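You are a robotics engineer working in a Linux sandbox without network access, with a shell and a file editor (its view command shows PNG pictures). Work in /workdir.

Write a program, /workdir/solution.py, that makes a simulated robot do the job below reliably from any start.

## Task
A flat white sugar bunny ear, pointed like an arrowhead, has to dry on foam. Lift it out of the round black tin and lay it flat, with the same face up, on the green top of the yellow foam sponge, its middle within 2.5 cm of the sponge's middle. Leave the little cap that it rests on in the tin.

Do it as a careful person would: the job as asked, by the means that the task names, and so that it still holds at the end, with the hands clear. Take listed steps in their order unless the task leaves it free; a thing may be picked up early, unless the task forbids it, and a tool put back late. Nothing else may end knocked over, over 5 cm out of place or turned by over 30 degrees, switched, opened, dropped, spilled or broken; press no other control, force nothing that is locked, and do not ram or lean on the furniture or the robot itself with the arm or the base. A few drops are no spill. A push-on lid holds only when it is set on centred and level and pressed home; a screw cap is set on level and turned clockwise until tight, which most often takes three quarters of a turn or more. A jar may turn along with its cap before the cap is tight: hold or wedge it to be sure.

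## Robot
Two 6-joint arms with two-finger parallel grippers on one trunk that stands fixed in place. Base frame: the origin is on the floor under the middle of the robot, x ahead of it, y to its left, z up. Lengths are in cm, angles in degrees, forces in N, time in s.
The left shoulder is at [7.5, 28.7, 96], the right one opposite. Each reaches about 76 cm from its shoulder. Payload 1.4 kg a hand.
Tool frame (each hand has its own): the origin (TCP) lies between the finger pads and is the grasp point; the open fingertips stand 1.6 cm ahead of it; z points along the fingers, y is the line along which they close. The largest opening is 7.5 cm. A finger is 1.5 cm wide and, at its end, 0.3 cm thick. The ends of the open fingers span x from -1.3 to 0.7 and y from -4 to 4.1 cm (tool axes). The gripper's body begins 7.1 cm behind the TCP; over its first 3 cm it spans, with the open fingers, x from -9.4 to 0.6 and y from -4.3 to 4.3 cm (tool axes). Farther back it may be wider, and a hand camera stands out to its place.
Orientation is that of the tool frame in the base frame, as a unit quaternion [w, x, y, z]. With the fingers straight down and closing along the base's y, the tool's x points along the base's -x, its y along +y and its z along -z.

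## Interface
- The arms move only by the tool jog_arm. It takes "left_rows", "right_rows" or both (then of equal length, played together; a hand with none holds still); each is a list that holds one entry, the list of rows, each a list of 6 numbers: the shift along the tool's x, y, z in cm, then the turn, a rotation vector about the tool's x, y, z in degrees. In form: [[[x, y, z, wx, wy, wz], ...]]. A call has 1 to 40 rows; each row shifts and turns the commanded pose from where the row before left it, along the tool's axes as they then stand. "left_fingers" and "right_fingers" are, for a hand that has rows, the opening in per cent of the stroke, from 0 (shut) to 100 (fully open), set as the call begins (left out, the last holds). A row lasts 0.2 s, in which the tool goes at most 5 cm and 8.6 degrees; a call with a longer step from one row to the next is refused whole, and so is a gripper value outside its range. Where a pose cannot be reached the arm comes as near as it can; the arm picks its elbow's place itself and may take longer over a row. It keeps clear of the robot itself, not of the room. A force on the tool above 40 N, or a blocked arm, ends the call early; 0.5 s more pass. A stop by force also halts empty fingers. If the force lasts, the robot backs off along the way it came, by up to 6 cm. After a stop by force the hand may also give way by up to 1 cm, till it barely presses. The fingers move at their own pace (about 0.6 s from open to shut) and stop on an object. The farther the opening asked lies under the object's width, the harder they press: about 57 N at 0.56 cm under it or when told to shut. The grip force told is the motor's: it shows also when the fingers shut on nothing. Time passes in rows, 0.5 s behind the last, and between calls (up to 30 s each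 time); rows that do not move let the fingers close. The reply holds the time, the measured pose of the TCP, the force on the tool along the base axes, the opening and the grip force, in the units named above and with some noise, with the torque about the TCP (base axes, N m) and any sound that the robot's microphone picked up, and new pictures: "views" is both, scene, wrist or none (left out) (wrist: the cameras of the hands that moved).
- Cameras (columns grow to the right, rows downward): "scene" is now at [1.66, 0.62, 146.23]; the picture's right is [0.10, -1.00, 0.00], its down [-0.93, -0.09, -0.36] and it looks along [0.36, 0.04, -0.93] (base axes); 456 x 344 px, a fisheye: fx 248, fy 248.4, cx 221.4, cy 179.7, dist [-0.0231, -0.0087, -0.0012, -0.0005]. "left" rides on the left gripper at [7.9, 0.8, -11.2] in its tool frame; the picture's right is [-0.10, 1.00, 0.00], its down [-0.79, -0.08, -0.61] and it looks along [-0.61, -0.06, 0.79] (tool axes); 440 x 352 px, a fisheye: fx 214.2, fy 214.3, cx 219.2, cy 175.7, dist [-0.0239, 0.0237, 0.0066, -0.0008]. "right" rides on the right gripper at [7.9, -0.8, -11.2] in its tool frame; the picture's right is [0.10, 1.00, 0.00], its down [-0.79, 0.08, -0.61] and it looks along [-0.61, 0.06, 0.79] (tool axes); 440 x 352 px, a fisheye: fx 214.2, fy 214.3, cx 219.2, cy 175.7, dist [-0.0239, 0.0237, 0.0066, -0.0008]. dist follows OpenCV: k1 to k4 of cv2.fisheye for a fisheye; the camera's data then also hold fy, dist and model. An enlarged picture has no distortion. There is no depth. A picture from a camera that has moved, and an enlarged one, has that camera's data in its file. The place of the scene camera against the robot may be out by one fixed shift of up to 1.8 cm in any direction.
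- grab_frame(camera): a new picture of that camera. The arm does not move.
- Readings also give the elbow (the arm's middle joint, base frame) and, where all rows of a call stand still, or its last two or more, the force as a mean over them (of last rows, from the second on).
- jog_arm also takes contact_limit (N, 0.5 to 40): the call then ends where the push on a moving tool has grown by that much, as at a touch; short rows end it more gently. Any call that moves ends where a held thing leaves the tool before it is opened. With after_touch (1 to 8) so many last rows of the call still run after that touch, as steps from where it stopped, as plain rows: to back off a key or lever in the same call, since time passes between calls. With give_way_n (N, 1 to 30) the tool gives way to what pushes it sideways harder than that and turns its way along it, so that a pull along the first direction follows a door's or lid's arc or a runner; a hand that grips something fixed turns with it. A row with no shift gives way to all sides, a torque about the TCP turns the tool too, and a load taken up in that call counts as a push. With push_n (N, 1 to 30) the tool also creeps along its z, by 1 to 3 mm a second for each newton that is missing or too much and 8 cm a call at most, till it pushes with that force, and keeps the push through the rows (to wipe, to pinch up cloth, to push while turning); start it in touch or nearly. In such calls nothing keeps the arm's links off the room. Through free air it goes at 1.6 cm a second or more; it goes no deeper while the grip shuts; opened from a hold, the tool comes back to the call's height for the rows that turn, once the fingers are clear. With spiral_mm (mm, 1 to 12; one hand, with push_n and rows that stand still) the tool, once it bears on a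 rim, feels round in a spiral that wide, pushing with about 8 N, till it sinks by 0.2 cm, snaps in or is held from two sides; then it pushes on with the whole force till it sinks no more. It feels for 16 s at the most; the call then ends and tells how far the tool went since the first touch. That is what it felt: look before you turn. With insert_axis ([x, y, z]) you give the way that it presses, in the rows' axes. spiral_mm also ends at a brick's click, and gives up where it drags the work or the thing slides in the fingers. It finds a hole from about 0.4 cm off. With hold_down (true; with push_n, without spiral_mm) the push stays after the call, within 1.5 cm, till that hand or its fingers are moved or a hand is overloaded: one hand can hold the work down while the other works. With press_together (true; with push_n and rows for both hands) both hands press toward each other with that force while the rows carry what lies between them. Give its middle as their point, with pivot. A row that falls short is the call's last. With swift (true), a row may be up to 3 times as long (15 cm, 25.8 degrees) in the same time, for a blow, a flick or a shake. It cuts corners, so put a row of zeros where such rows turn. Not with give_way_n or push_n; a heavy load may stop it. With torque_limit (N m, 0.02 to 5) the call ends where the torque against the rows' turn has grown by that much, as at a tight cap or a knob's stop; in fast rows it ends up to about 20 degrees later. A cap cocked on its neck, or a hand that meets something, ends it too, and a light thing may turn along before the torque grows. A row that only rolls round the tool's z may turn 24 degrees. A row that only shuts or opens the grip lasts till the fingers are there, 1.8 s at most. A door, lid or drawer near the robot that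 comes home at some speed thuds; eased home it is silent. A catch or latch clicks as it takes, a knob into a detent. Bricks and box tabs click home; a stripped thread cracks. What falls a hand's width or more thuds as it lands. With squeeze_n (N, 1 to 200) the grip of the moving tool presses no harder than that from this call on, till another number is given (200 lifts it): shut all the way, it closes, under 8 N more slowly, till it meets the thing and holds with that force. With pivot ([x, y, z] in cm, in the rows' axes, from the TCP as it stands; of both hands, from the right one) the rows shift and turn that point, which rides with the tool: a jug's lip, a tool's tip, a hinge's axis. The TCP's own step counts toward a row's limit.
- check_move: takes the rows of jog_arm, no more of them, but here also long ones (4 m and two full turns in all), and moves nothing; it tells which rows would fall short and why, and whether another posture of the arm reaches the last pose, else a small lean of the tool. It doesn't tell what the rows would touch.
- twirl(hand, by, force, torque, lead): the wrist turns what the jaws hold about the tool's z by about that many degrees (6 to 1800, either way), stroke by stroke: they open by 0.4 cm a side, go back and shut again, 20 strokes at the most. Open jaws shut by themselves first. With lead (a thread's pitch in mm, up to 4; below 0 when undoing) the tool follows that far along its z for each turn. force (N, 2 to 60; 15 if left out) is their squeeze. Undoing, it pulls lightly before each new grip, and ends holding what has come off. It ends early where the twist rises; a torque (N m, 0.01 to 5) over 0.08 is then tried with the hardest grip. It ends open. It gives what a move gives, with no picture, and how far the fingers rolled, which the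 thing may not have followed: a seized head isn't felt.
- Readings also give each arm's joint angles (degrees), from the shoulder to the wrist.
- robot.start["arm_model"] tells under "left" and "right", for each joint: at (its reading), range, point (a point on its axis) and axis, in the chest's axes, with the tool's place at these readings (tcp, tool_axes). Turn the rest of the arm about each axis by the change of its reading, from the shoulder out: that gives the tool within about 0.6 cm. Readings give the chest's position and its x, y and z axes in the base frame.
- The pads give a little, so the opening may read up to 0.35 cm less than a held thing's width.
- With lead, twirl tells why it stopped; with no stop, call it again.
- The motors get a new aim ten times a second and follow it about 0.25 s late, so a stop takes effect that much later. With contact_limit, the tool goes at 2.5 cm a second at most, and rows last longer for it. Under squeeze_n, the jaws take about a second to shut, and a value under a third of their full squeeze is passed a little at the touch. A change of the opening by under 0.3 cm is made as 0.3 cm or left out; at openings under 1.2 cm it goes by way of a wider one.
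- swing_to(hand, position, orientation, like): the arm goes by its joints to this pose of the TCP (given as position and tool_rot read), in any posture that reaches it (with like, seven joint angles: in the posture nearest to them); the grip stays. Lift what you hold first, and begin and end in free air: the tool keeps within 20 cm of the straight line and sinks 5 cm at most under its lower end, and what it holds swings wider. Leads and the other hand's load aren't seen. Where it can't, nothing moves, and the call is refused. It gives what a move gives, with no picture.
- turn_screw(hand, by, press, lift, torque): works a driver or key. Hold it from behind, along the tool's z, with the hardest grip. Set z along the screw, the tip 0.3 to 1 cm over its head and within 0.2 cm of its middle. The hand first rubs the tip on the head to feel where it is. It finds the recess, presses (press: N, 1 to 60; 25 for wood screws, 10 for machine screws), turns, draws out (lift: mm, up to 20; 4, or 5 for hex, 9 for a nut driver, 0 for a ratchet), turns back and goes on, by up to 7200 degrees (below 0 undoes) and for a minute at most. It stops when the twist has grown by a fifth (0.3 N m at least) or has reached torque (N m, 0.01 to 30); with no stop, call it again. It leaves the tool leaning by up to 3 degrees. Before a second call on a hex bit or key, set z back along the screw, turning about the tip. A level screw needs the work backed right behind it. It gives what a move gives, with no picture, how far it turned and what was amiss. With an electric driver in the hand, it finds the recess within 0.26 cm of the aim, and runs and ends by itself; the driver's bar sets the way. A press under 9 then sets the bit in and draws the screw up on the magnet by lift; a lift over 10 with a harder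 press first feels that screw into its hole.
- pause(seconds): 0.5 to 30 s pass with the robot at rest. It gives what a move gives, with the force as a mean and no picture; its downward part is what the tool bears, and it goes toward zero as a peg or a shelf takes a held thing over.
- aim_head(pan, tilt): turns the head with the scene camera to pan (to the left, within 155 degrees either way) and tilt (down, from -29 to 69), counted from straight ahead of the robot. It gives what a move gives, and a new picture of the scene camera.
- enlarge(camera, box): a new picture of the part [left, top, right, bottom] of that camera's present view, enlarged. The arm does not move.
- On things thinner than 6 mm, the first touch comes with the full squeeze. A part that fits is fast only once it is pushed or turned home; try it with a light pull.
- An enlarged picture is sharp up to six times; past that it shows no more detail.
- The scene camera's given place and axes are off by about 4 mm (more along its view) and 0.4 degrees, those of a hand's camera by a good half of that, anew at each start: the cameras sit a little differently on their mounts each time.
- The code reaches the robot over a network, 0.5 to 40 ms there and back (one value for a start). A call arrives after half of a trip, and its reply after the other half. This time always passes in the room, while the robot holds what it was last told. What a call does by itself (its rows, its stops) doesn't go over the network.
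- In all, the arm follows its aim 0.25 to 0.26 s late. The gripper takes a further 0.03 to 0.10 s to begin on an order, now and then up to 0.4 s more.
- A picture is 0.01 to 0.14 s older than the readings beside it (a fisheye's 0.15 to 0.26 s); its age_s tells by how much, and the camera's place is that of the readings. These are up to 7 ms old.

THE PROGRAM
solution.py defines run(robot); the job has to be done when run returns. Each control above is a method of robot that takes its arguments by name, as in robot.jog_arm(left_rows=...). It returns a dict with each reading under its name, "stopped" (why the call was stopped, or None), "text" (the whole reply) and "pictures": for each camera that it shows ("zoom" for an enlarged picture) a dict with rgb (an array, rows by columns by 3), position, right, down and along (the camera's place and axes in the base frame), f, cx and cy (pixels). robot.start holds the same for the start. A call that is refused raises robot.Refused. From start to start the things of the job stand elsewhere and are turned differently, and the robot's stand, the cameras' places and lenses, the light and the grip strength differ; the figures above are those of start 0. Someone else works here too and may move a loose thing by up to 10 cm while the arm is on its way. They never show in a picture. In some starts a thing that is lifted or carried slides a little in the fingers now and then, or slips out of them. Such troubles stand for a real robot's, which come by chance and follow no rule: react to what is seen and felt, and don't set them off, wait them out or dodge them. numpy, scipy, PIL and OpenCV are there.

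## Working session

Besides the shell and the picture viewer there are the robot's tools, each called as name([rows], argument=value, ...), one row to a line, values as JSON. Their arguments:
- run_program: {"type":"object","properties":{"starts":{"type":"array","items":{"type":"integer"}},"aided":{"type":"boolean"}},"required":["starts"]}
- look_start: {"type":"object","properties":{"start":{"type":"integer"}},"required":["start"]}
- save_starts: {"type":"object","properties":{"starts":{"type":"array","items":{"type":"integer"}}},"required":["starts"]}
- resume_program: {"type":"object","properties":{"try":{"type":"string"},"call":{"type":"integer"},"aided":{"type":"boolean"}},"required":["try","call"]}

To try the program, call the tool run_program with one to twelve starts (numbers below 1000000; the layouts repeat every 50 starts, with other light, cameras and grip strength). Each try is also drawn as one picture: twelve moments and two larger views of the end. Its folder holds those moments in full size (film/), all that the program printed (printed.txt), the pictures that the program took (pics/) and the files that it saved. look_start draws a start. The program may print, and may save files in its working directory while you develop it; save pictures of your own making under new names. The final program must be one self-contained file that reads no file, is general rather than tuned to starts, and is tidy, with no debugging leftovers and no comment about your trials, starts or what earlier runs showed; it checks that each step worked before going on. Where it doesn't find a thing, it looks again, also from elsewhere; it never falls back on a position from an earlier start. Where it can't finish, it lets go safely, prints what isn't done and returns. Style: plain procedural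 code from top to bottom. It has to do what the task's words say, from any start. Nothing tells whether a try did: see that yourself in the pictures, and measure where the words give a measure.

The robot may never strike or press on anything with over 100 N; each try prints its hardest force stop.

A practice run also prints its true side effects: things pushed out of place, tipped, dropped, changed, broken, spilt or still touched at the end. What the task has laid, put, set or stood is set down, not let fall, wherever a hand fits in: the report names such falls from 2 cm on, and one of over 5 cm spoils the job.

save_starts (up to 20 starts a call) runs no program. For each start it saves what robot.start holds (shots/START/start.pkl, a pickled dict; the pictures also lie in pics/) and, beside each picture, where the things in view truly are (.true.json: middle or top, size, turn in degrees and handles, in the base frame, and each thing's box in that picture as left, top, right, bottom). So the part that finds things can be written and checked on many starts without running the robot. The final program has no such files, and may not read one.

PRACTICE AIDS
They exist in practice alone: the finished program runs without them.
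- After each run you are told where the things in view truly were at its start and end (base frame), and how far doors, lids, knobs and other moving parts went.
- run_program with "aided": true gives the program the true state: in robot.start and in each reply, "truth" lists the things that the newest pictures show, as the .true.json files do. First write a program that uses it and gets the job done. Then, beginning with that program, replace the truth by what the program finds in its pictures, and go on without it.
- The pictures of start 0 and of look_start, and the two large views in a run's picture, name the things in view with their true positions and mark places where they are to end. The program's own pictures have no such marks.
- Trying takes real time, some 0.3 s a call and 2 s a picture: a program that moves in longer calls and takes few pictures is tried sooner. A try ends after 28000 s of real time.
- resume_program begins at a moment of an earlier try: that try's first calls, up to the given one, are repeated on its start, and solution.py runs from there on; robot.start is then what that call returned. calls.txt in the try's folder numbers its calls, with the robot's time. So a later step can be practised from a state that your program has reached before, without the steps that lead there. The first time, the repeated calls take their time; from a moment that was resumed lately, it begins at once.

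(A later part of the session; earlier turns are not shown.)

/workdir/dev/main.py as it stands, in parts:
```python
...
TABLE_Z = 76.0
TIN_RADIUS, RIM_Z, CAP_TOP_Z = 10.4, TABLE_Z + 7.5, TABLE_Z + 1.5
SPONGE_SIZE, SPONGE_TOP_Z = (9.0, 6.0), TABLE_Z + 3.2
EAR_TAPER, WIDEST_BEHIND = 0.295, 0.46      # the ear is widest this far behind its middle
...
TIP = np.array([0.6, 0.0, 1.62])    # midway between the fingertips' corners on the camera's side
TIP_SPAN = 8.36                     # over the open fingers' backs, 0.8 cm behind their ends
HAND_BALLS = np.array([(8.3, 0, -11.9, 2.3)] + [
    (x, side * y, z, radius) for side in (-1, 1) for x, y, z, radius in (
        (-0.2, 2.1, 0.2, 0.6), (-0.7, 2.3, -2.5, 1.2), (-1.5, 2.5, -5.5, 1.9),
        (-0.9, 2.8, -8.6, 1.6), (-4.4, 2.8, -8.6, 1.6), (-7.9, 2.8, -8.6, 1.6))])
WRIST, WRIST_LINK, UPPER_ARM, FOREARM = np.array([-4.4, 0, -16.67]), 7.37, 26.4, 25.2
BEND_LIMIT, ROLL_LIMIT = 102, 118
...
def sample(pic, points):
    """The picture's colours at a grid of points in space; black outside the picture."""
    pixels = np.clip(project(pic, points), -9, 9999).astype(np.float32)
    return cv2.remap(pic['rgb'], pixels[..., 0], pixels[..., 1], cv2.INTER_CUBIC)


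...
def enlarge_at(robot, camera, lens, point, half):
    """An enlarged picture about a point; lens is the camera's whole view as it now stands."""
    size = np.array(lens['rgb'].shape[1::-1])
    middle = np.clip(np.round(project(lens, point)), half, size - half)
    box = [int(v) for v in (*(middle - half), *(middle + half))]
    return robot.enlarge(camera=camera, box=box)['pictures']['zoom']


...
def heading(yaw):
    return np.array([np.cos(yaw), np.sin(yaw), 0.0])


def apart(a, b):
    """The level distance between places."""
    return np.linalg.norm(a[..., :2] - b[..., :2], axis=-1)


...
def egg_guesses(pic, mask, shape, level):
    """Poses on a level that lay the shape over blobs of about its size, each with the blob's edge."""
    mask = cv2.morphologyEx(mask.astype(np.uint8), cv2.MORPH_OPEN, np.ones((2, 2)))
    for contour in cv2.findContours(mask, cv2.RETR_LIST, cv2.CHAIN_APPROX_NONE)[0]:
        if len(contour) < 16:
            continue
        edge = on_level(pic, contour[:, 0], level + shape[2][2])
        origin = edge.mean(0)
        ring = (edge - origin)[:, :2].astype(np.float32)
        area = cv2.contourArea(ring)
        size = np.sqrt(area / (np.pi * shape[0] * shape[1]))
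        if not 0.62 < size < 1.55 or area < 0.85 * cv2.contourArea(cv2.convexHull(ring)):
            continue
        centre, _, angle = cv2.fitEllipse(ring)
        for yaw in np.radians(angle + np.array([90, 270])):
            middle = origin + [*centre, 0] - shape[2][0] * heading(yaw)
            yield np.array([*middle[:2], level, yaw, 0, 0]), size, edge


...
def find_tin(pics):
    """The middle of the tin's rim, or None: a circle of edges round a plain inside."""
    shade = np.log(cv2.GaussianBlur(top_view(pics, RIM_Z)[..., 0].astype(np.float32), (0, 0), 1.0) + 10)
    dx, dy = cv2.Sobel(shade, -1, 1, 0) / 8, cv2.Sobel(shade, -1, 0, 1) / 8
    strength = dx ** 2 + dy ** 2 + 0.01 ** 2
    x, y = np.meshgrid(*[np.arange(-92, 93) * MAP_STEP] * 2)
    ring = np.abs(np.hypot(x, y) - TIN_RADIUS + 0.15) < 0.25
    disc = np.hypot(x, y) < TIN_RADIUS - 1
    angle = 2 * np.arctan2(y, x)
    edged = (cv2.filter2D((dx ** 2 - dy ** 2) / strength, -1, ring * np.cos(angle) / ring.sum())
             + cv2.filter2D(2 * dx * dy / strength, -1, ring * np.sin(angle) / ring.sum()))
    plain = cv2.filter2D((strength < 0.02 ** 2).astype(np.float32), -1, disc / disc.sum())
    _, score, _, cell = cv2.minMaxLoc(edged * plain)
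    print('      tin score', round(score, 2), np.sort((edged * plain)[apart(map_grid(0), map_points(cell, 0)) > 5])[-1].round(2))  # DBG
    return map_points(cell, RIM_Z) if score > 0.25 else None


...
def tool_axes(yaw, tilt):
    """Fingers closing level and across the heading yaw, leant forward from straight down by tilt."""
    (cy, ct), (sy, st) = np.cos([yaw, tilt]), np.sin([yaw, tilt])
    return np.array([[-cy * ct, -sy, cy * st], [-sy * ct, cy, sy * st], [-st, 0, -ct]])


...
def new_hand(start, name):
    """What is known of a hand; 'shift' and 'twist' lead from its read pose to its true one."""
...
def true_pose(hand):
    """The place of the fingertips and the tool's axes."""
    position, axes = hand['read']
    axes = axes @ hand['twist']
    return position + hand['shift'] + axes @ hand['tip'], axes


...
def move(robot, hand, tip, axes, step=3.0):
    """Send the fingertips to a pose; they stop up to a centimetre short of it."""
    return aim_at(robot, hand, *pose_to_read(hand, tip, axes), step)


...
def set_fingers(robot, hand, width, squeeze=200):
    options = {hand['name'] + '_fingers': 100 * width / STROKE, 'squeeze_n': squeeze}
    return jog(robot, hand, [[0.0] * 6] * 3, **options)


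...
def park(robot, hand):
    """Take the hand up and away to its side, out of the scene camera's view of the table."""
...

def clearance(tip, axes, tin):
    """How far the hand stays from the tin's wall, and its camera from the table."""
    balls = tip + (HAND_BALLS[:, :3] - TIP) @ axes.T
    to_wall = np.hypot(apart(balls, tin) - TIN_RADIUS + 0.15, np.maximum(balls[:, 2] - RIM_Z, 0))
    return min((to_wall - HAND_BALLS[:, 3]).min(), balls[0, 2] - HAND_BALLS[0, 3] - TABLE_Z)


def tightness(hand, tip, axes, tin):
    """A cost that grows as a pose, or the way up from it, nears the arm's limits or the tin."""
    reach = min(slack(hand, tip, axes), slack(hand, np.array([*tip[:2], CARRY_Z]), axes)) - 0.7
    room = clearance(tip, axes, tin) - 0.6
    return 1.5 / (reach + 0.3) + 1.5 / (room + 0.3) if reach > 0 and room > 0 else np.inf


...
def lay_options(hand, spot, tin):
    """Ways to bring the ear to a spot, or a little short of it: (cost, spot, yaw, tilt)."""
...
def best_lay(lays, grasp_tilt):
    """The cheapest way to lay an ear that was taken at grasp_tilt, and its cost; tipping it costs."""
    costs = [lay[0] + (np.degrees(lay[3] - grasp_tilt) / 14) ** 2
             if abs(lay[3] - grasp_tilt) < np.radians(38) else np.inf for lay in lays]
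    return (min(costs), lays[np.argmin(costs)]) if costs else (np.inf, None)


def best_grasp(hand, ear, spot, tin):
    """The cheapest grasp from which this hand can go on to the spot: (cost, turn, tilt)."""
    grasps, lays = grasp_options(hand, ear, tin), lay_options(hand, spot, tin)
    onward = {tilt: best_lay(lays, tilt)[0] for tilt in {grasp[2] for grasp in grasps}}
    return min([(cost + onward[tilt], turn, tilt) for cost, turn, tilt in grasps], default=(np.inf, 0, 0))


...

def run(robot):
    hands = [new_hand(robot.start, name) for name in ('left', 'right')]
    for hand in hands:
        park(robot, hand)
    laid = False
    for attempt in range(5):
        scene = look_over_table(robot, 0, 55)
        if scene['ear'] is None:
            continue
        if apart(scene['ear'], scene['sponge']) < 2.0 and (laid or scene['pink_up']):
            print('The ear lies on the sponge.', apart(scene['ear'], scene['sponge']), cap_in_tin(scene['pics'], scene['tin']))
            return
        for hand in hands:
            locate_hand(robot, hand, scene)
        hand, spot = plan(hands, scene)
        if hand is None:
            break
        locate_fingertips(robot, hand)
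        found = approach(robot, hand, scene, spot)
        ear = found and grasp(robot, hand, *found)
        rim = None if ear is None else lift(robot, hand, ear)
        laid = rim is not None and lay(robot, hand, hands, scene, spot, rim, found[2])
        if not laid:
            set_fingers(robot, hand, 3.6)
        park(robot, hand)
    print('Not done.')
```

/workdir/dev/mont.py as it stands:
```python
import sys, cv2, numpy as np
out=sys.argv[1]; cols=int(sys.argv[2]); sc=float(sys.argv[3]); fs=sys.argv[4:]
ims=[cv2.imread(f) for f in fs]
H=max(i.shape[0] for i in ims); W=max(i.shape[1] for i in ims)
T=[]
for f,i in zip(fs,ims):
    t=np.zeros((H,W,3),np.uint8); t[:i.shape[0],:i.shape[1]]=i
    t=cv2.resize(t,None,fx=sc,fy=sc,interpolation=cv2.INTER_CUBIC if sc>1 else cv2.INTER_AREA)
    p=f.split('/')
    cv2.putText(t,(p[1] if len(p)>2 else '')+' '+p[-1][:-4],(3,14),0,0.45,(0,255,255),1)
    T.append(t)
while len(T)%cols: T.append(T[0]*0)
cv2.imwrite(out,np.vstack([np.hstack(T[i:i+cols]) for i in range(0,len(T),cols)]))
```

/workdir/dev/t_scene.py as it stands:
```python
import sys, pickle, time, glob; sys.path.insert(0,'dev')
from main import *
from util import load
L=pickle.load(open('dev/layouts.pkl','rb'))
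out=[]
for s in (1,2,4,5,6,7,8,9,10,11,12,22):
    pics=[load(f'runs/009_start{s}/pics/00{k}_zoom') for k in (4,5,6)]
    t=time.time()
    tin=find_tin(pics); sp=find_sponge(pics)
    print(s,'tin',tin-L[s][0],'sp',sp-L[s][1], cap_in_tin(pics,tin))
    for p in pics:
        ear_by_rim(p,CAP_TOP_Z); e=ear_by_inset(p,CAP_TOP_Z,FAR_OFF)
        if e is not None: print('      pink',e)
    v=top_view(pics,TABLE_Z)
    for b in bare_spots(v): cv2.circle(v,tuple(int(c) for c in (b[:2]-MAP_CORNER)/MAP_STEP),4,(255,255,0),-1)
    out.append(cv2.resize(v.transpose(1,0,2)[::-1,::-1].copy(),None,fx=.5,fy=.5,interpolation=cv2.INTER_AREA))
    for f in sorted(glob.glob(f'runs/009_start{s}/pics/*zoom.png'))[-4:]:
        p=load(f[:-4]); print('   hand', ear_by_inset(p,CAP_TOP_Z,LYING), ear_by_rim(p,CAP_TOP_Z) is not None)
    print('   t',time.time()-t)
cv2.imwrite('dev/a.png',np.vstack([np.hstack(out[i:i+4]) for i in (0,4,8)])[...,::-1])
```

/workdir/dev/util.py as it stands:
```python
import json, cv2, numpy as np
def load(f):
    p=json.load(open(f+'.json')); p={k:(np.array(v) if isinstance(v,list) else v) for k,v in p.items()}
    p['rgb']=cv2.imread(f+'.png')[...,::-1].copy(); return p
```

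View /workdir/dev/a.png

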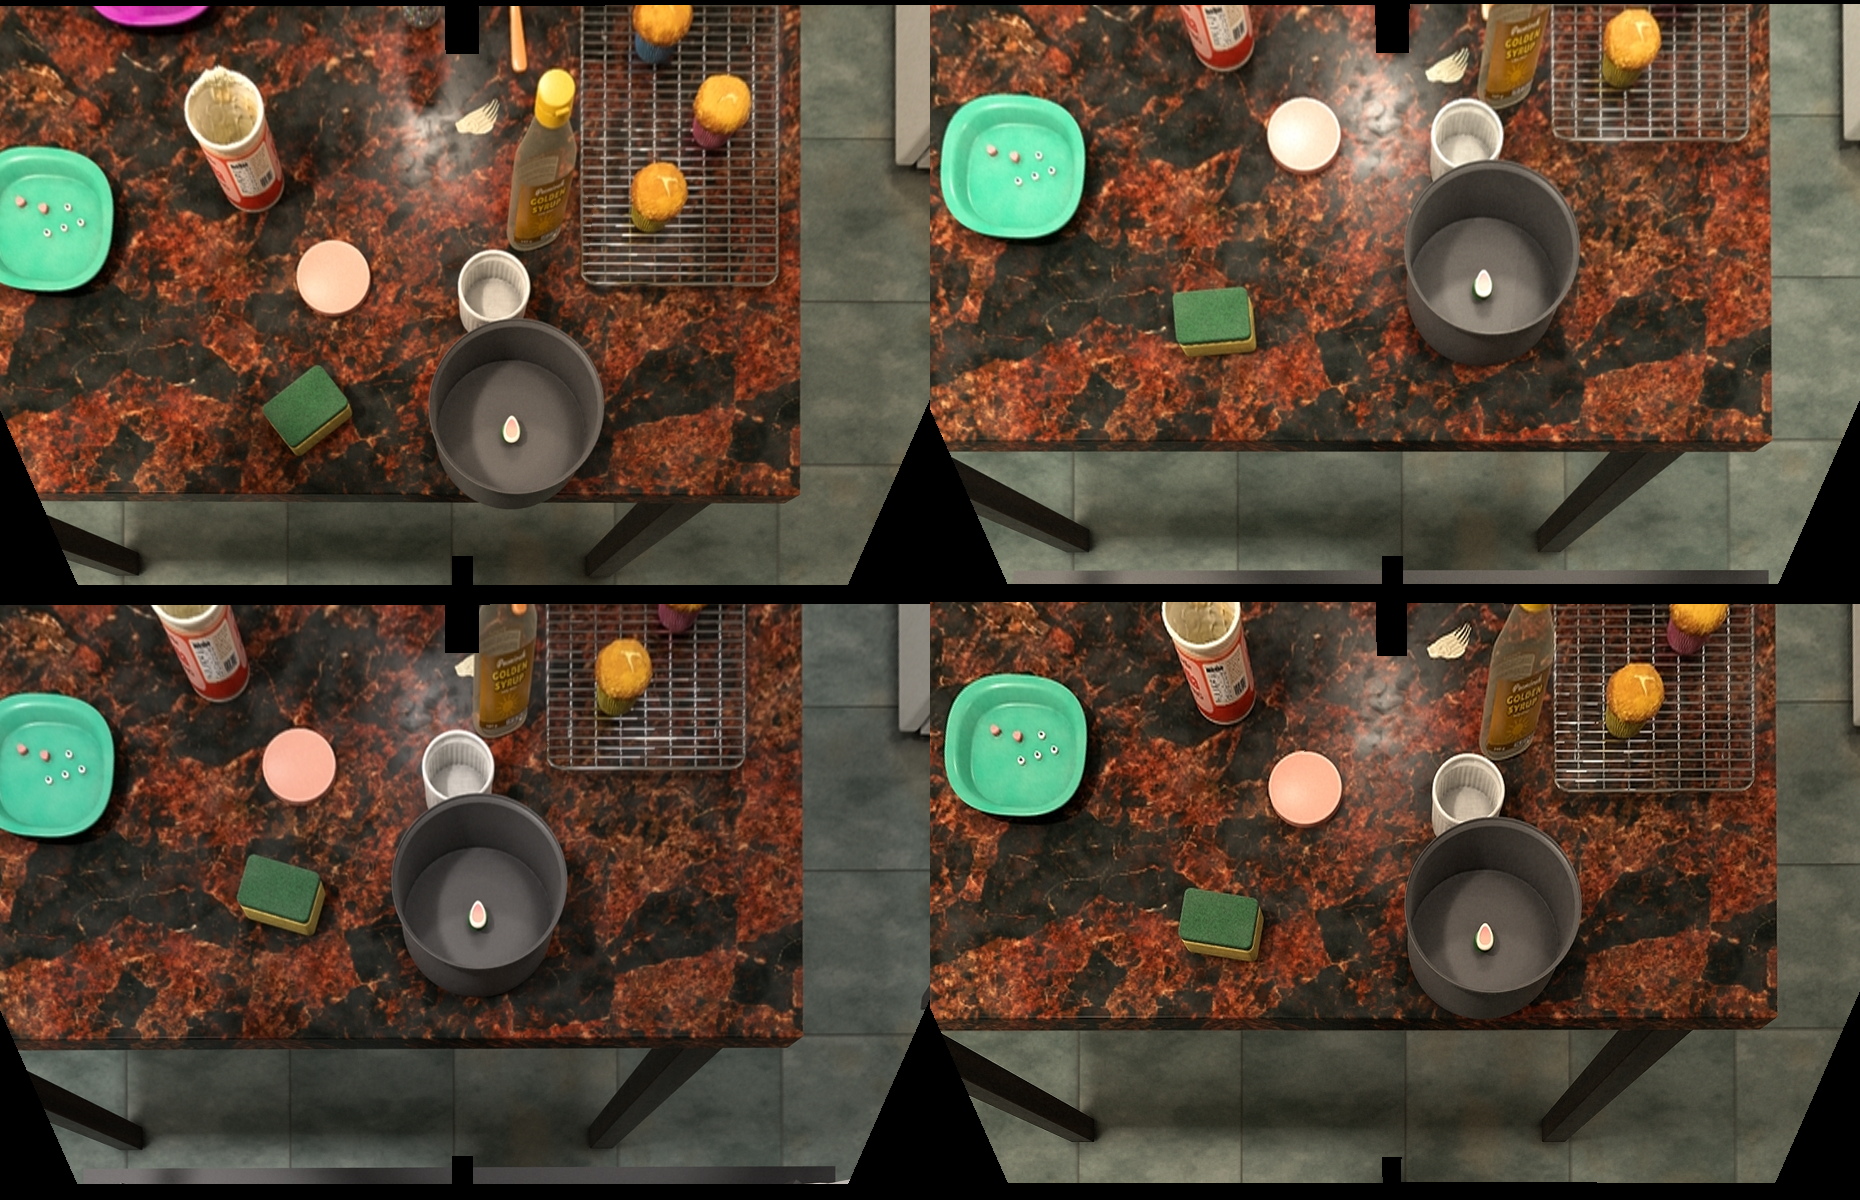

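```bash
cd /workdir; python - <<'E'
import re
s=open('dev/main.py').read()
s=s.replace("middle = origin + [*centre, 0] - shape[2][0] * heading(yaw)","middle = origin + [*centre, 0] + (shape[0] * EAR_TAPER / 4 - shape[2][0]) * heading(yaw)")
open('dev/main.py','w').write(s)
s=open('dev/t_scene.py').read()
s=s.replace("pics=[load(f'runs/009_start{s}/pics/00{k}_zoom') for k in (4,5,6)]","pics=[load(f[:-4]) for f in sorted(glob.glob(f'runs/009_start{s}/pics/*zoom.png'))[:3]]")
s=s.replace("[-4:]:","[-4:-2]:")
open('dev/t_scene.py','w').write(s)
E
python dev/t_scene.py && echo ok
```

```text
      tin score 0.59 0.21
      cap area 0.504
1 tin [0.88 0.68 3.8 ] sp [1.17 0.99 1.6 ] False
      rim [ 47.25 -13.57  77.5    6.28   0.     0.  ] 0.054
      pink [ 47.02 -13.47  77.5    6.38  -0.     0.  ]
      rim [ 47.23 -13.54  77.5    6.27   0.     0.  ] 0.045
      pink [ 47.02 -13.47  77.5    6.37  -0.     0.  ]
      rim [ 44.03 -15.43  77.5    6.22   0.     0.  ] 0.019
   hand [ 44.49 -15.52  76.13   6.24  -0.12   0.  ] True
      rim [ 45.   -15.43  77.5    6.2    0.     0.  ] 0.026
   hand [ 45.21 -15.43  76.73   6.23  -0.13   0.  ] True
   t 2.658533811569214
      tin score 0.53 0.26
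      cap area 0.0
2 tin [-1.68  0.44  3.8 ] sp [-1.32  0.59  1.6 ] False
      rim [37.22 -6.48 77.5   6.26  0.    0.  ] 0.051
      pink [37.07 -6.36 77.5   6.28 -0.    0.  ]
      rim [37.16 -6.49 77.5   6.27  0.    0.  ] 0.045
      pink [37.03 -6.37 77.5   6.27 -0.    0.  ]
      rim [37.67 -8.3  77.5   6.29  0.    0.  ] 0.018
   hand [37.97 -8.35 76.65  6.32 -0.07 -0.  ] True
      rim [38.13 -8.09 77.5   6.29  0.    0.  ] 0.02
   hand [38.19 -8.08 77.01  6.32 -0.08 -0.  ] True
   t 2.0970139503479004
      tin score 0.53 0.2
      cap area 0.8927999999999999
4 tin [-0.36 -1.9   3.8 ] sp [ 0.03 -1.68  1.6 ] True
      rim [ 56.14 -18.84  77.5    6.23   0.     0.  ] 0.066
      pink [ 55.98 -18.7   77.5    6.28  -0.     0.  ]
      rim [ 56.19 -18.86  77.5    6.24   0.     0.  ] 0.053
      pink [ 55.99 -18.72  77.5    6.28  -0.     0.  ]
      rim [ 55.71 -16.43  77.5    6.28   0.     0.  ] 0.011
   hand [ 55.69 -16.44  77.1    6.29  -0.01   0.  ] True
      rim [ 55.82 -16.62  77.5    6.29   0.     0.  ] 0.01
   hand [ 55.81 -16.62  77.15   6.29  -0.02   0.  ] True
   t 1.9319384098052979
      tin score 0.5 0.2
      cap area 0.4896
5 tin [0.38 0.04 3.8 ] sp [0.64 0.34 1.6 ] False
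      rim [ 56.23 -12.04  77.5    6.29   0.     0.  ] 0.064
      rim [ 56.24 -12.01  77.5    6.27   0.     0.  ] 0.055
      rim [ 55.09 -12.98  77.5    6.27   0.     0.  ] 0.012
   hand None True
      rim [ 55.25 -12.7   77.5    6.27   0.     0.  ] 0.012
   hand [ 55.35 -12.7   76.96   6.27  -0.04  -0.  ] True
   t 2.469712257385254
      tin score 0.46 0.18
      cap area 0.7776
6 tin [-0.12 -0.24  3.8 ] sp [ 0.34 -0.24  1.6 ] False
      rim [ 56.31 -14.29  77.5    6.28   0.     0.  ] 0.062
      pink [ 56.06 -14.24  77.5    6.36  -0.     0.  ]
      rim [ 56.34 -14.31  77.5    6.24   0.     0.  ] 0.055
      pink [ 56.09 -14.18  77.5    6.28  -0.     0.  ]
      rim [ 55.25 -13.98  77.5    6.22   0.     0.  ] 0.01
   hand [ 55.21 -14.01  77.09   6.25  -0.03   0.  ] True
      rim [ 55.57 -14.32  77.5    6.21   0.     0.  ] 0.009
   hand [ 55.48 -14.34  77.18   6.24  -0.04   0.  ] True
   t 2.3670926094055176
      tin score 0.51 0.22
      cap area 1.5408
7 tin [ 0.2  -1.22  3.8 ] sp [ 0.3  -1.14  1.6 ] True
      rim [ 51.51 -14.17  77.5    6.25   0.     0.  ] 0.058
      pink [ 51.34 -14.04  77.5    6.31  -0.     0.  ]
      rim [ 51.49 -14.15  77.5    6.26   0.     0.  ] 0.054
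      pink [ 51.34 -14.03  77.5    6.29  -0.     0.  ]
      rim [ 51.32 -12.7   77.5    6.27   0.     0.  ] 0.016
   hand [ 51.17 -12.72  77.31   6.27  -0.     0.  ] True
      rim [ 51.3  -12.58  77.5    6.26   0.     0.  ] 0.018
   hand [ 51.22 -12.58  77.24   6.27   0.01  -0.  ] True
   t 2.123986005783081
      tin score 0.56 0.21
      cap area 0.2448
8 tin [1.04 0.26 3.8 ] sp [0.97 0.55 1.6 ] False
      pink [52.   -2.01 77.5   6.3  -0.    0.  ]
      rim [52.25 -2.08 77.5   6.28  0.    0.  ] 0.05
      pink [52.03 -1.99 77.5   6.29 -0.    0.  ]
      rim [51.95 -1.65 77.5   6.28  0.    0.  ] 0.027
   hand [51.38 -1.72 77.96  6.28  0.05  0.  ] True
      rim [52.09 -1.51 77.5   6.24  0.    0.  ] 0.037
   hand [51.08 -1.6  78.08  6.28  0.06  0.  ] True
   t 2.927112340927124
      tin score 0.55 0.28
      cap area 0.0
9 tin [-0.48  2.    3.8 ] sp [-0.16  2.37  1.6 ] False
      rim [46.31 -4.95 77.5   6.27  0.    0.  ] 0.057
      pink [46.14 -4.87 77.5   6.32 -0.    0.  ]
      rim [46.33 -4.94 77.5   6.29  0.    0.  ] 0.049
      pink [46.18 -4.85 77.5   6.3  -0.    0.  ]
      rim [45.83 -7.69 77.5   6.22  0.    0.  ] 0.013
   hand [46.02 -7.75 76.79  6.23 -0.03 -0.  ] True
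      rim [46.22 -7.62 77.5   6.22  0.    0.  ] 0.01
   hand [46.41 -7.63 76.86  6.22 -0.03 -0.  ] True
   t 2.3302700519561768
      tin score 0.4 0.18
      cap area 0.6048
10 tin [-1.12  0.74  3.8 ] sp [-0.67  0.73  1.6 ] False
      rim [ 50.29 -11.47  77.5    6.26   0.     0.  ] 0.059
      pink [ 50.1  -11.4   77.5    6.33  -0.     0.  ]
      rim [ 50.29 -11.43  77.5    6.27   0.     0.  ] 0.053
      pink [ 50.1  -11.32  77.5    6.28  -0.     0.  ]
      rim [ 51.4  -11.82  77.5    6.25   0.     0.  ] 0.014
   hand [ 50.72 -11.88  77.96   6.27  -0.01   0.  ] True
      rim [ 51.62 -12.04  77.5    6.25   0.     0.  ] 0.012
   hand [ 50.87 -12.08  77.97   6.26  -0.01   0.  ] True
   t 1.985022783279419
      tin score 0.5 0.23
      cap area 0.31679999999999997
11 tin [-0.32 -0.88  3.8 ] sp [-0.1  -0.69  1.6 ] False
      rim [41.78 -7.84 77.5   6.27  0.    0.  ] 0.053
      pink [41.65 -7.74 77.5   6.3  -0.    0.  ]
      rim [41.79 -7.84 77.5   6.28  0.    0.  ] 0.045
      pink [41.66 -7.74 77.5   6.29 -0.    0.  ]
      rim [41.55 -8.16 77.5   6.33  0.    0.  ] 0.012
   hand [41.57 -8.19 77.06  6.33 -0.03 -0.  ] True
      rim [41.98 -8.09 77.5   6.32  0.    0.  ] 0.009
   hand [41.87 -8.11 77.25  6.32 -0.03 -0.  ] True
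   t 2.1170339584350586
      tin score 0.5 0.18
      cap area 0.5904
12 tin [-1.36 -0.2   3.8 ] sp [-1.32  0.24  1.6 ] False
      rim [ 49.24 -12.17  77.5    6.26   0.     0.  ] 0.057
      pink [ 49.12 -12.04  77.5    6.3   -0.     0.  ]
      rim [ 49.25 -12.17  77.5    6.26   0.     0.  ] 0.049
      pink [ 49.12 -12.05  77.5    6.28  -0.     0.  ]
      rim [ 51.26 -10.75  77.5    6.29   0.     0.  ] 0.028
   hand [ 50.62 -10.85  77.96   6.28   0.04   0.  ] True
      rim [ 50.97 -11.04  77.5    6.27   0.     0.  ] 0.032
   hand [ 50.47 -11.09  77.71   6.28   0.04   0.  ] True
   t 1.9249074459075928
      tin score 0.57 0.23
      cap area 1.0224
22 tin [-0.88  0.82  3.8 ] sp [-0.82  1.02  1.6 ] True
      rim [ 50.28 -13.22  77.5    6.26   0.     0.  ] 0.058
      pink [ 50.11 -13.13  77.5    6.34  -0.     0.  ]
      rim [ 50.29 -13.24  77.5    6.25   0.     0.  ] 0.05
      pink [ 50.13 -13.16  77.5    6.35  -0.     0.  ]
      rim [ 50.21 -14.97  77.5    6.27   0.     0.  ] 0.016
   hand [ 50.5  -15.01  76.64   6.29  -0.05  -0.  ] True
      rim [ 50.65 -14.81  77.5    6.26   0.     0.  ] 0.017
   hand [ 50.71 -14.82  77.04   6.28  -0.04  -0.  ] True
   t 3.5548596382141113
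ok
```

View /workdir/dev/a.png

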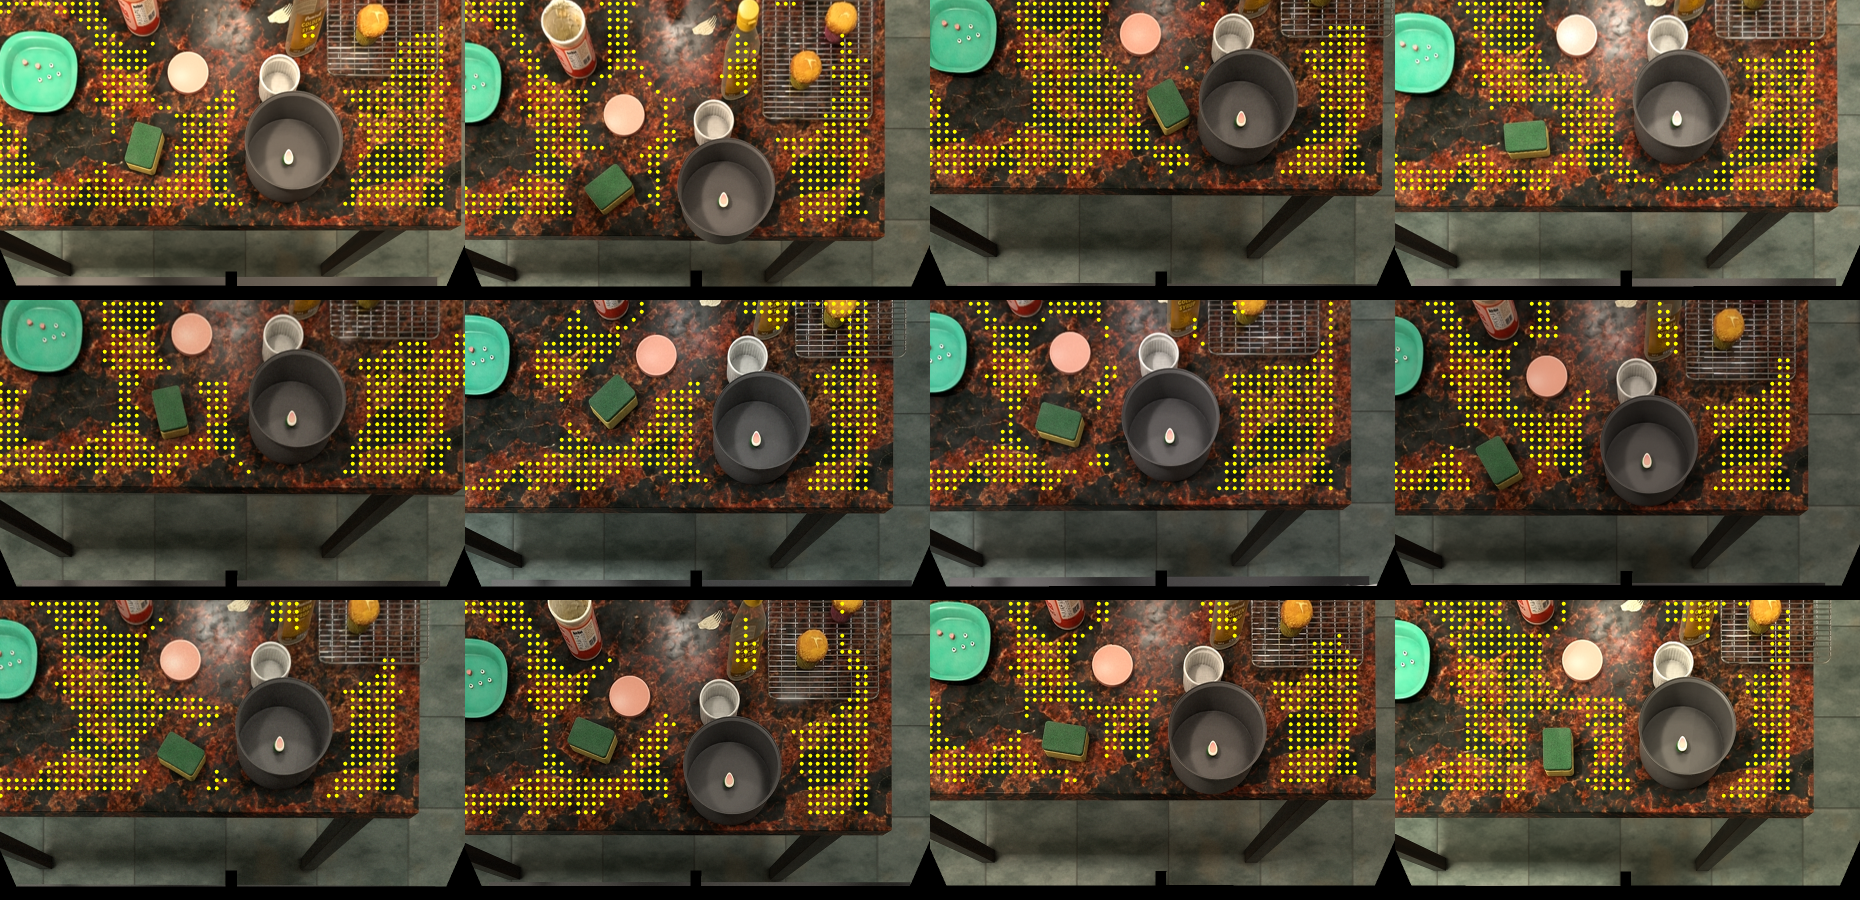

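```bash
cd /workdir; sed -i 's/if score > 0.25 else None/if score > 0.3 else None/' dev/main.py; cat > dev/t_plan.py <<'E'
import sys, pickle, time, glob; sys.path.insert(0,'dev')
from main import *
L=pickle.load(open('dev/layouts.pkl','rb'))
start=pickle.load(open('shots/0/start.pkl','rb'))
hands=[new_hand(start,n) for n in ('left','right')]
for s in range(30):
    tin=np.array([*L[s][0][:2],RIM_Z]); sp=np.array([*L[s][1][:2],SPONGE_TOP_Z]); ear=np.array([*tin[:2],CAP_TOP_Z,0,0,0])
    t=time.time(); o=[]
    for h in hands:
        c,turn,tilt=best_grasp(h,ear,sp,tin)
        if c<np.inf:
            _,(c2,place,yaw,t2)=best_lay(lay_options(h,sp,tin),tilt)
            o.append(f"{h['name']} cost {c:.1f} turn {np.degrees(turn):.0f} tilt {np.degrees(tilt):.0f}->{np.degrees(t2):.0f} yaw {np.degrees(yaw):.0f} short {apart(place,sp):.1f}")
        else: o.append('-')
    print(s,' | '.join(o),round(time.time()-t,1))
E
python dev/t_plan.py
```

```text
0 left cost 15.6 turn -15 tilt 45->42 yaw -16 short 0.0 | right cost 4.1 turn 0 tilt 30->45 yaw 48 short 0.0 0.3
1 left cost 7.4 turn 0 tilt 42->40 yaw -14 short 0.0 | right cost 4.2 turn 0 tilt 30->45 yaw 50 short 0.0 0.3
2 left cost 1.4 turn 0 tilt 18->18 yaw -17 short 0.0 | right cost 3.1 turn 0 tilt 25->38 yaw 45 short 0.0 0.3
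3 left cost 22.8 turn -30 tilt 45->45 yaw -31 short 0.0 | right cost 2.2 turn 0 tilt 20->28 yaw 36 short 0.0 0.3
4 - | right cost 3.7 turn 0 tilt 28->38 yaw 20 short 0.0 0.2
5 left cost 22.3 turn -30 tilt 45->42 yaw -9 short 0.0 | right cost 6.5 turn 0 tilt 35->55 yaw 50 short 0.0 0.3
6 - | right cost 5.6 turn 0 tilt 32->50 yaw 41 short 0.0 0.2
7 left cost 13.8 turn -15 tilt 42->42 yaw -10 short 0.0 | right cost 13.8 turn 0 tilt 38->60 yaw 43 short 1.2 0.3
8 left cost 2.9 turn 0 tilt 30->30 yaw -8 short 0.0 | right cost 8.5 turn 0 tilt 38->58 yaw 48 short 0.6 0.3
9 left cost 2.9 turn 0 tilt 28->28 yaw -4 short 0.0 | right cost 6.9 turn 0 tilt 35->55 yaw 55 short 0.0 0.3
10 left cost 9.0 turn 0 tilt 45->42 yaw -25 short 0.0 | right cost 2.5 turn 0 tilt 22->32 yaw 44 short 0.0 0.3
11 left cost 1.8 turn 0 tilt 22->22 yaw -7 short 0.0 | right cost 8.0 turn 0 tilt 35->58 yaw 51 short 0.0 0.3
12 left cost 7.8 turn 0 tilt 45->42 yaw -10 short 0.0 | right cost 6.7 turn 0 tilt 35->55 yaw 49 short 0.0 0.3
13 left cost 13.8 turn -15 tilt 42->42 yaw -29 short 0.0 | right cost 3.3 turn 0 tilt 22->32 yaw 25 short 0.0 0.3
14 left cost 4.7 turn 0 tilt 38->38 yaw -12 short 0.0 | right cost 5.9 turn 0 tilt 35->53 yaw 47 short 0.0 0.3
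15 - | right cost 2.6 turn 0 tilt 25->35 yaw 34 short 0.0 0.3
16 left cost 13.1 turn -15 tilt 40->38 yaw -41 short 0.0 | right cost 1.3 turn 0 tilt 18->18 yaw 45 short 0.0 0.3
17 left cost 2.5 turn 0 tilt 28->28 yaw -3 short 0.0 | right cost 12.0 turn 0 tilt 38->60 yaw 53 short 0.6 0.3
18 left cost 7.0 turn 0 tilt 42->40 yaw -17 short 0.0 | right cost 3.1 turn 0 tilt 25->38 yaw 53 short 0.0 0.3
19 left cost 15.2 turn -15 tilt 45->42 yaw -11 short 0.0 | right cost 5.1 turn 0 tilt 32->50 yaw 51 short 0.0 0.3
20 - | right cost 4.9 turn 0 tilt 32->48 yaw 43 short 0.0 0.2
21 left cost 15.6 turn -15 tilt 45->42 yaw -26 short 0.0 | right cost 2.4 turn 0 tilt 22->32 yaw 43 short 0.0 0.3
22 left cost 14.8 turn -15 tilt 45->42 yaw -19 short 0.0 | right cost 3.4 turn 0 tilt 28->40 yaw 46 short 0.0 0.4
23 left cost 3.7 turn 0 tilt 32->35 yaw -19 short 0.0 | right cost 6.8 turn 0 tilt 32->50 yaw 49 short 0.0 0.3
24 left cost 4.5 turn 0 tilt 38->38 yaw -20 short 0.0 | right cost 4.1 turn 0 tilt 30->42 yaw 33 short 0.0 0.3
25 left cost 3.0 turn 0 tilt 30->30 yaw -35 short 0.0 | right cost 1.3 turn 0 tilt 18->20 yaw 53 short 0.0 0.4
26 left cost 14.2 turn -15 tilt 42->42 yaw -20 short 0.0 | right cost 6.1 turn 0 tilt 35->53 yaw 26 short 0.0 0.3
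27 left cost 4.0 turn 0 tilt 35->35 yaw -24 short 0.0 | right cost 3.4 turn 0 tilt 25->35 yaw 33 short 0.0 0.3
28 - | right cost 3.4 turn 0 tilt 28->40 yaw 35 short 0.0 0.2
29 left cost 4.0 turn 0 tilt 35->35 yaw -29 short 0.0 | right cost 1.7 turn 0 tilt 20->25 yaw 50 short 0.0 0.3
```

```bash
cd /workdir; python - <<'E'
s=open('dev/main.py').read()
s=s[:s.index('def run(robot):')]+'''
def run(robot):
    hands = [new_hand(robot.start, name) for name in ('left', 'right')]
    park(robot, hands[0]); park(robot, hands[1])
    hand = hands[1]
    lens = robot.aim_head(pan=-10, tilt=45)['pictures']['scene']
    move(robot, hand, np.array([48, -15, 110]), tool_axes(np.radians(40), np.radians(70)))
    for k, roll in enumerate((60, 0)):
        tip = np.array([48, -15, 112.])
        z = heading(np.radians(60))
        sight = tip - 10 * z - lens['position']; sight -= z * (sight @ z); sight /= np.linalg.norm(sight)
        if k == 0:
            y = -sight if np.cross(-sight, z)[2] < 0 else sight
            axes = np.c_[np.cross(y, z), y, z]
        else:
            x = sight
            axes = np.c_[x, np.cross(z, x), z]
        move(robot, hand, tip, axes)
        set_fingers(robot, hand, 4.0)
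        tip, axes = true_pose(hand)
        pic = enlarge_at(robot, 'scene', lens, tip - 10 * z, 90)
        a, b = np.meshgrid(np.arange(-15, 15, 0.04), np.arange(5, -28, -0.04))
        pts = np.stack([a, 0 * a, b] if k == 0 else [0 * a, a, b], -1)
        im = sample(pic, tip + (pts - TIP) @ axes.T)
        im = (255 * (im / 255.) ** 0.55).astype(np.uint8)
        for v in range(-15, 15, 5): cv2.line(im, (int((v + 15) * 25), 0), (int((v + 15) * 25), 999), (255, 255, 0) if v else (255, 0, 0), 1)
        for v in range(-25, 5, 5): cv2.line(im, (0, int((5 - v) * 25)), (999, int((5 - v) * 25)), (255, 255, 0) if v else (255, 0, 0), 1)
        for ball in HAND_BALLS: cv2.circle(im, (int((ball[k] + 15) * 25), int((5 - ball[2]) * 25)), int(ball[3] * 25), (0, 255, 255), 1)
        cv2.imwrite(f'side{k}.png', im[..., ::-1])
'''
open('solution.py','w').write(s)
E
```

```text
(no output)
```

run_program(starts=[7], aided=true)

```text
start 7: the program ran to its end; ended at 19 s after 10 calls; force stops 0; side effects: none; picture: runs/010_start7/film.png
truly, at the start (base frame, cm): sugar bunny ear middle [51.0, -12.9, 77.7], turned 0.0 degrees; sponge middle [59.5, 20.4, 77.6]; cake tin middle [51.0, -12.9, 79.7], turned -90.0 degrees; lid middle [51.0, -12.9, 76.9], turned -90.0 degrees
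truly, at the end (base frame, cm): sugar bunny ear middle [51.0, -12.9, 77.7], turned 0.0 degrees; sponge middle [59.5, 20.4, 77.6]; cake tin middle [51.0, -12.9, 79.7], turned -90.0 degrees; lid middle [51.0, -12.9, 76.9], turned -90.0 degrees; golden syrup bottle flip lid middle [78.0, -15.9, 93.1], turned to -0.0 degrees (shut 0.0, open 150.0); ramekin middle [67.5, -10.4, 78.3], turned -90.0 degrees; golden syrup bottle middle [78.0, -15.9, 84.3], turned -70.0 degrees
truly, parts that move: golden syrup bottle flip lid turns from 0 (shut) to 150 (open) degrees: -0 at the start, -0 to -0 on the way, -0 at the end
```

```bash
cd /workdir; ls runs/010_start7; python dev/mont.py dev/a.png 2 1 runs/010_start7/side0.png runs/010_start7/side1.png
```

```text
calls.txt
film
film.png
pics
printed.txt
side0.png
side1.png
solution.py
```

View /workdir/dev/a.png

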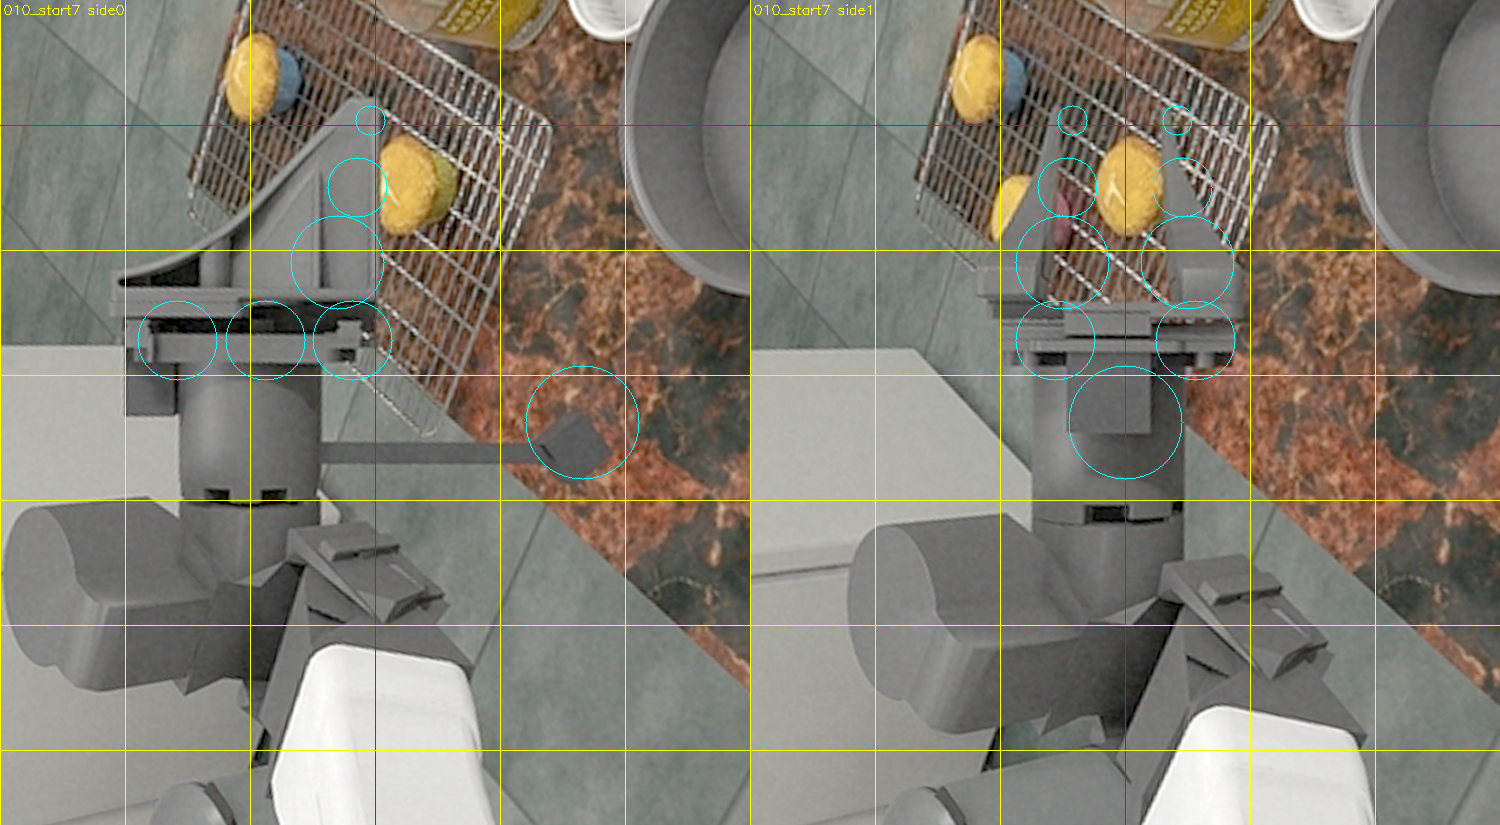

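```bash
cd /workdir; python - <<'E'
s=open('dev/main.py').read()
a=s.index('HAND_BALLS = '); b=s.index('WRIST, WRIST_LINK')
s=s[:a]+'''HAND_BALLS = np.array(                # the hand as balls (x, y, z, radius), the camera first
    [(8.6, 0, -12.2, 2.1), (5.0, 0, -12.5, 1.2), (2.0, 0, -12.5, 1.2), (-4.4, 0, -12, 3.3)]
    + [(x, side * y, z, radius) for side in (-1, 1) for x, y, z, radius in (
        (-0.2, 2.2, 0.2, 0.7), (-1.0, 2.4, -2.3, 1.4), (-3.3, 2.6, -3.3, 1.2), (-1.3, 3.2, -5.8, 2.1),
        (-4.8, 3.2, -5.8, 2.1), (-8.3, 3.2, -6.6, 2.1), (-0.9, 2.8, -8.6, 1.6))])
SIGHT_LINE = np.linspace(TIP, [7.9, 0, -11.2], 30)[8:]
'''+s[b:]
a=s.index('def clearance('); b=s.index('def tightness(')
s=s[:a]+'''def to_wall(points, tin):
    return np.hypot(apart(points, tin) - TIN_RADIUS + 0.15, np.maximum(points[:, 2] - RIM_Z, 0))


def clearance(tip, axes, tin):
    """How far the hand and its camera's line of sight stay from the tin, and the camera from the table."""
    balls = tip + (HAND_BALLS[:, :3] - TIP) @ axes.T
    return min((to_wall(balls, tin) - HAND_BALLS[:, 3]).min(), balls[0, 2] - HAND_BALLS[0, 3] - TABLE_Z,
               to_wall(tip + (SIGHT_LINE - TIP) @ axes.T, tin).min() * 2)


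'''+s[b:]
s=s.replace("room = clearance(tip, axes, tin) - 0.6","room = clearance(tip, axes, tin) - 0.8")
open('dev/main.py','w').write(s)
E
python dev/t_plan.py; cp dev/main.py solution.py
```

```text
0 - | right cost 4.6 turn 0 tilt 22->42 yaw 48 short 0.0 0.3
1 - | right cost 4.7 turn 0 tilt 22->45 yaw 50 short 0.0 0.3
2 left cost 1.3 turn 0 tilt 20->20 yaw -17 short 0.0 | right cost 3.1 turn 0 tilt 22->38 yaw 45 short 0.0 0.4
3 - | right cost 2.1 turn 0 tilt 20->28 yaw 36 short 0.0 0.3
4 - | right cost 4.4 turn 0 tilt 22->35 yaw 20 short 0.0 0.3
5 - | right cost 8.1 turn 0 tilt 22->53 yaw 50 short 0.0 0.3
6 - | right cost 6.8 turn 0 tilt 22->50 yaw 41 short 0.0 0.3
7 - | right cost 16.5 turn 0 tilt 22->60 yaw 43 short 1.2 0.3
8 left cost 5.5 turn 0 tilt 25->25 yaw -8 short 0.0 | right cost 10.8 turn 0 tilt 22->58 yaw 48 short 0.6 0.4
9 left cost 4.6 turn 0 tilt 25->25 yaw -4 short 0.0 | right cost 8.5 turn 0 tilt 22->55 yaw 55 short 0.0 0.4
10 - | right cost 2.5 turn 0 tilt 22->32 yaw 44 short 0.0 0.3
11 left cost 1.7 turn 0 tilt 20->20 yaw -7 short 0.0 | right cost 9.9 turn 0 tilt 22->58 yaw 51 short 0.0 0.4
12 - | right cost 8.3 turn 0 tilt 22->55 yaw 49 short 0.0 0.3
13 - | right cost 3.9 turn 0 tilt 20->30 yaw 35 short 0.0 0.3
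14 - | right cost 7.3 turn 0 tilt 22->53 yaw 47 short 0.0 0.3
15 - | right cost 2.6 turn 0 tilt 22->35 yaw 34 short 0.0 0.3
16 - | right cost 1.3 turn 0 tilt 18->18 yaw 45 short 0.0 0.3
17 left cost 3.4 turn 0 tilt 25->25 yaw -3 short 0.0 | right cost 14.6 turn 0 tilt 22->60 yaw 53 short 0.6 0.4
18 - | right cost 3.2 turn 0 tilt 22->38 yaw 53 short 0.0 0.3
19 - | right cost 5.8 turn 0 tilt 22->48 yaw 51 short 0.0 0.3
20 - | right cost 5.7 turn 0 tilt 22->48 yaw 43 short 0.0 0.3
21 - | right cost 2.3 turn 0 tilt 22->32 yaw 43 short 0.0 0.3
22 - | right cost 3.6 turn 0 tilt 22->40 yaw 46 short 0.0 0.3
23 left cost 14.8 turn -15 tilt 25->30 yaw -19 short 0.0 | right cost 15.6 turn 0 tilt 22->60 yaw -1 short 0.6 0.3
24 - | right cost 4.6 turn 0 tilt 22->42 yaw 33 short 0.0 0.3
25 left cost 5.1 turn 0 tilt 25->25 yaw -35 short 0.0 | right cost 1.2 turn 0 tilt 18->20 yaw 53 short 0.0 0.4
26 - | right cost 8.6 turn 0 tilt 25->50 yaw 26 short 0.0 0.3
27 - | right cost 3.9 turn 0 tilt 22->35 yaw 33 short 0.0 0.3
28 - | right cost 3.6 turn 0 tilt 22->40 yaw 35 short 0.0 0.3
29 left cost 18.8 turn -30 tilt 25->25 yaw -29 short 0.0 | right cost 1.6 turn 0 tilt 20->25 yaw 50 short 0.0 0.3
```

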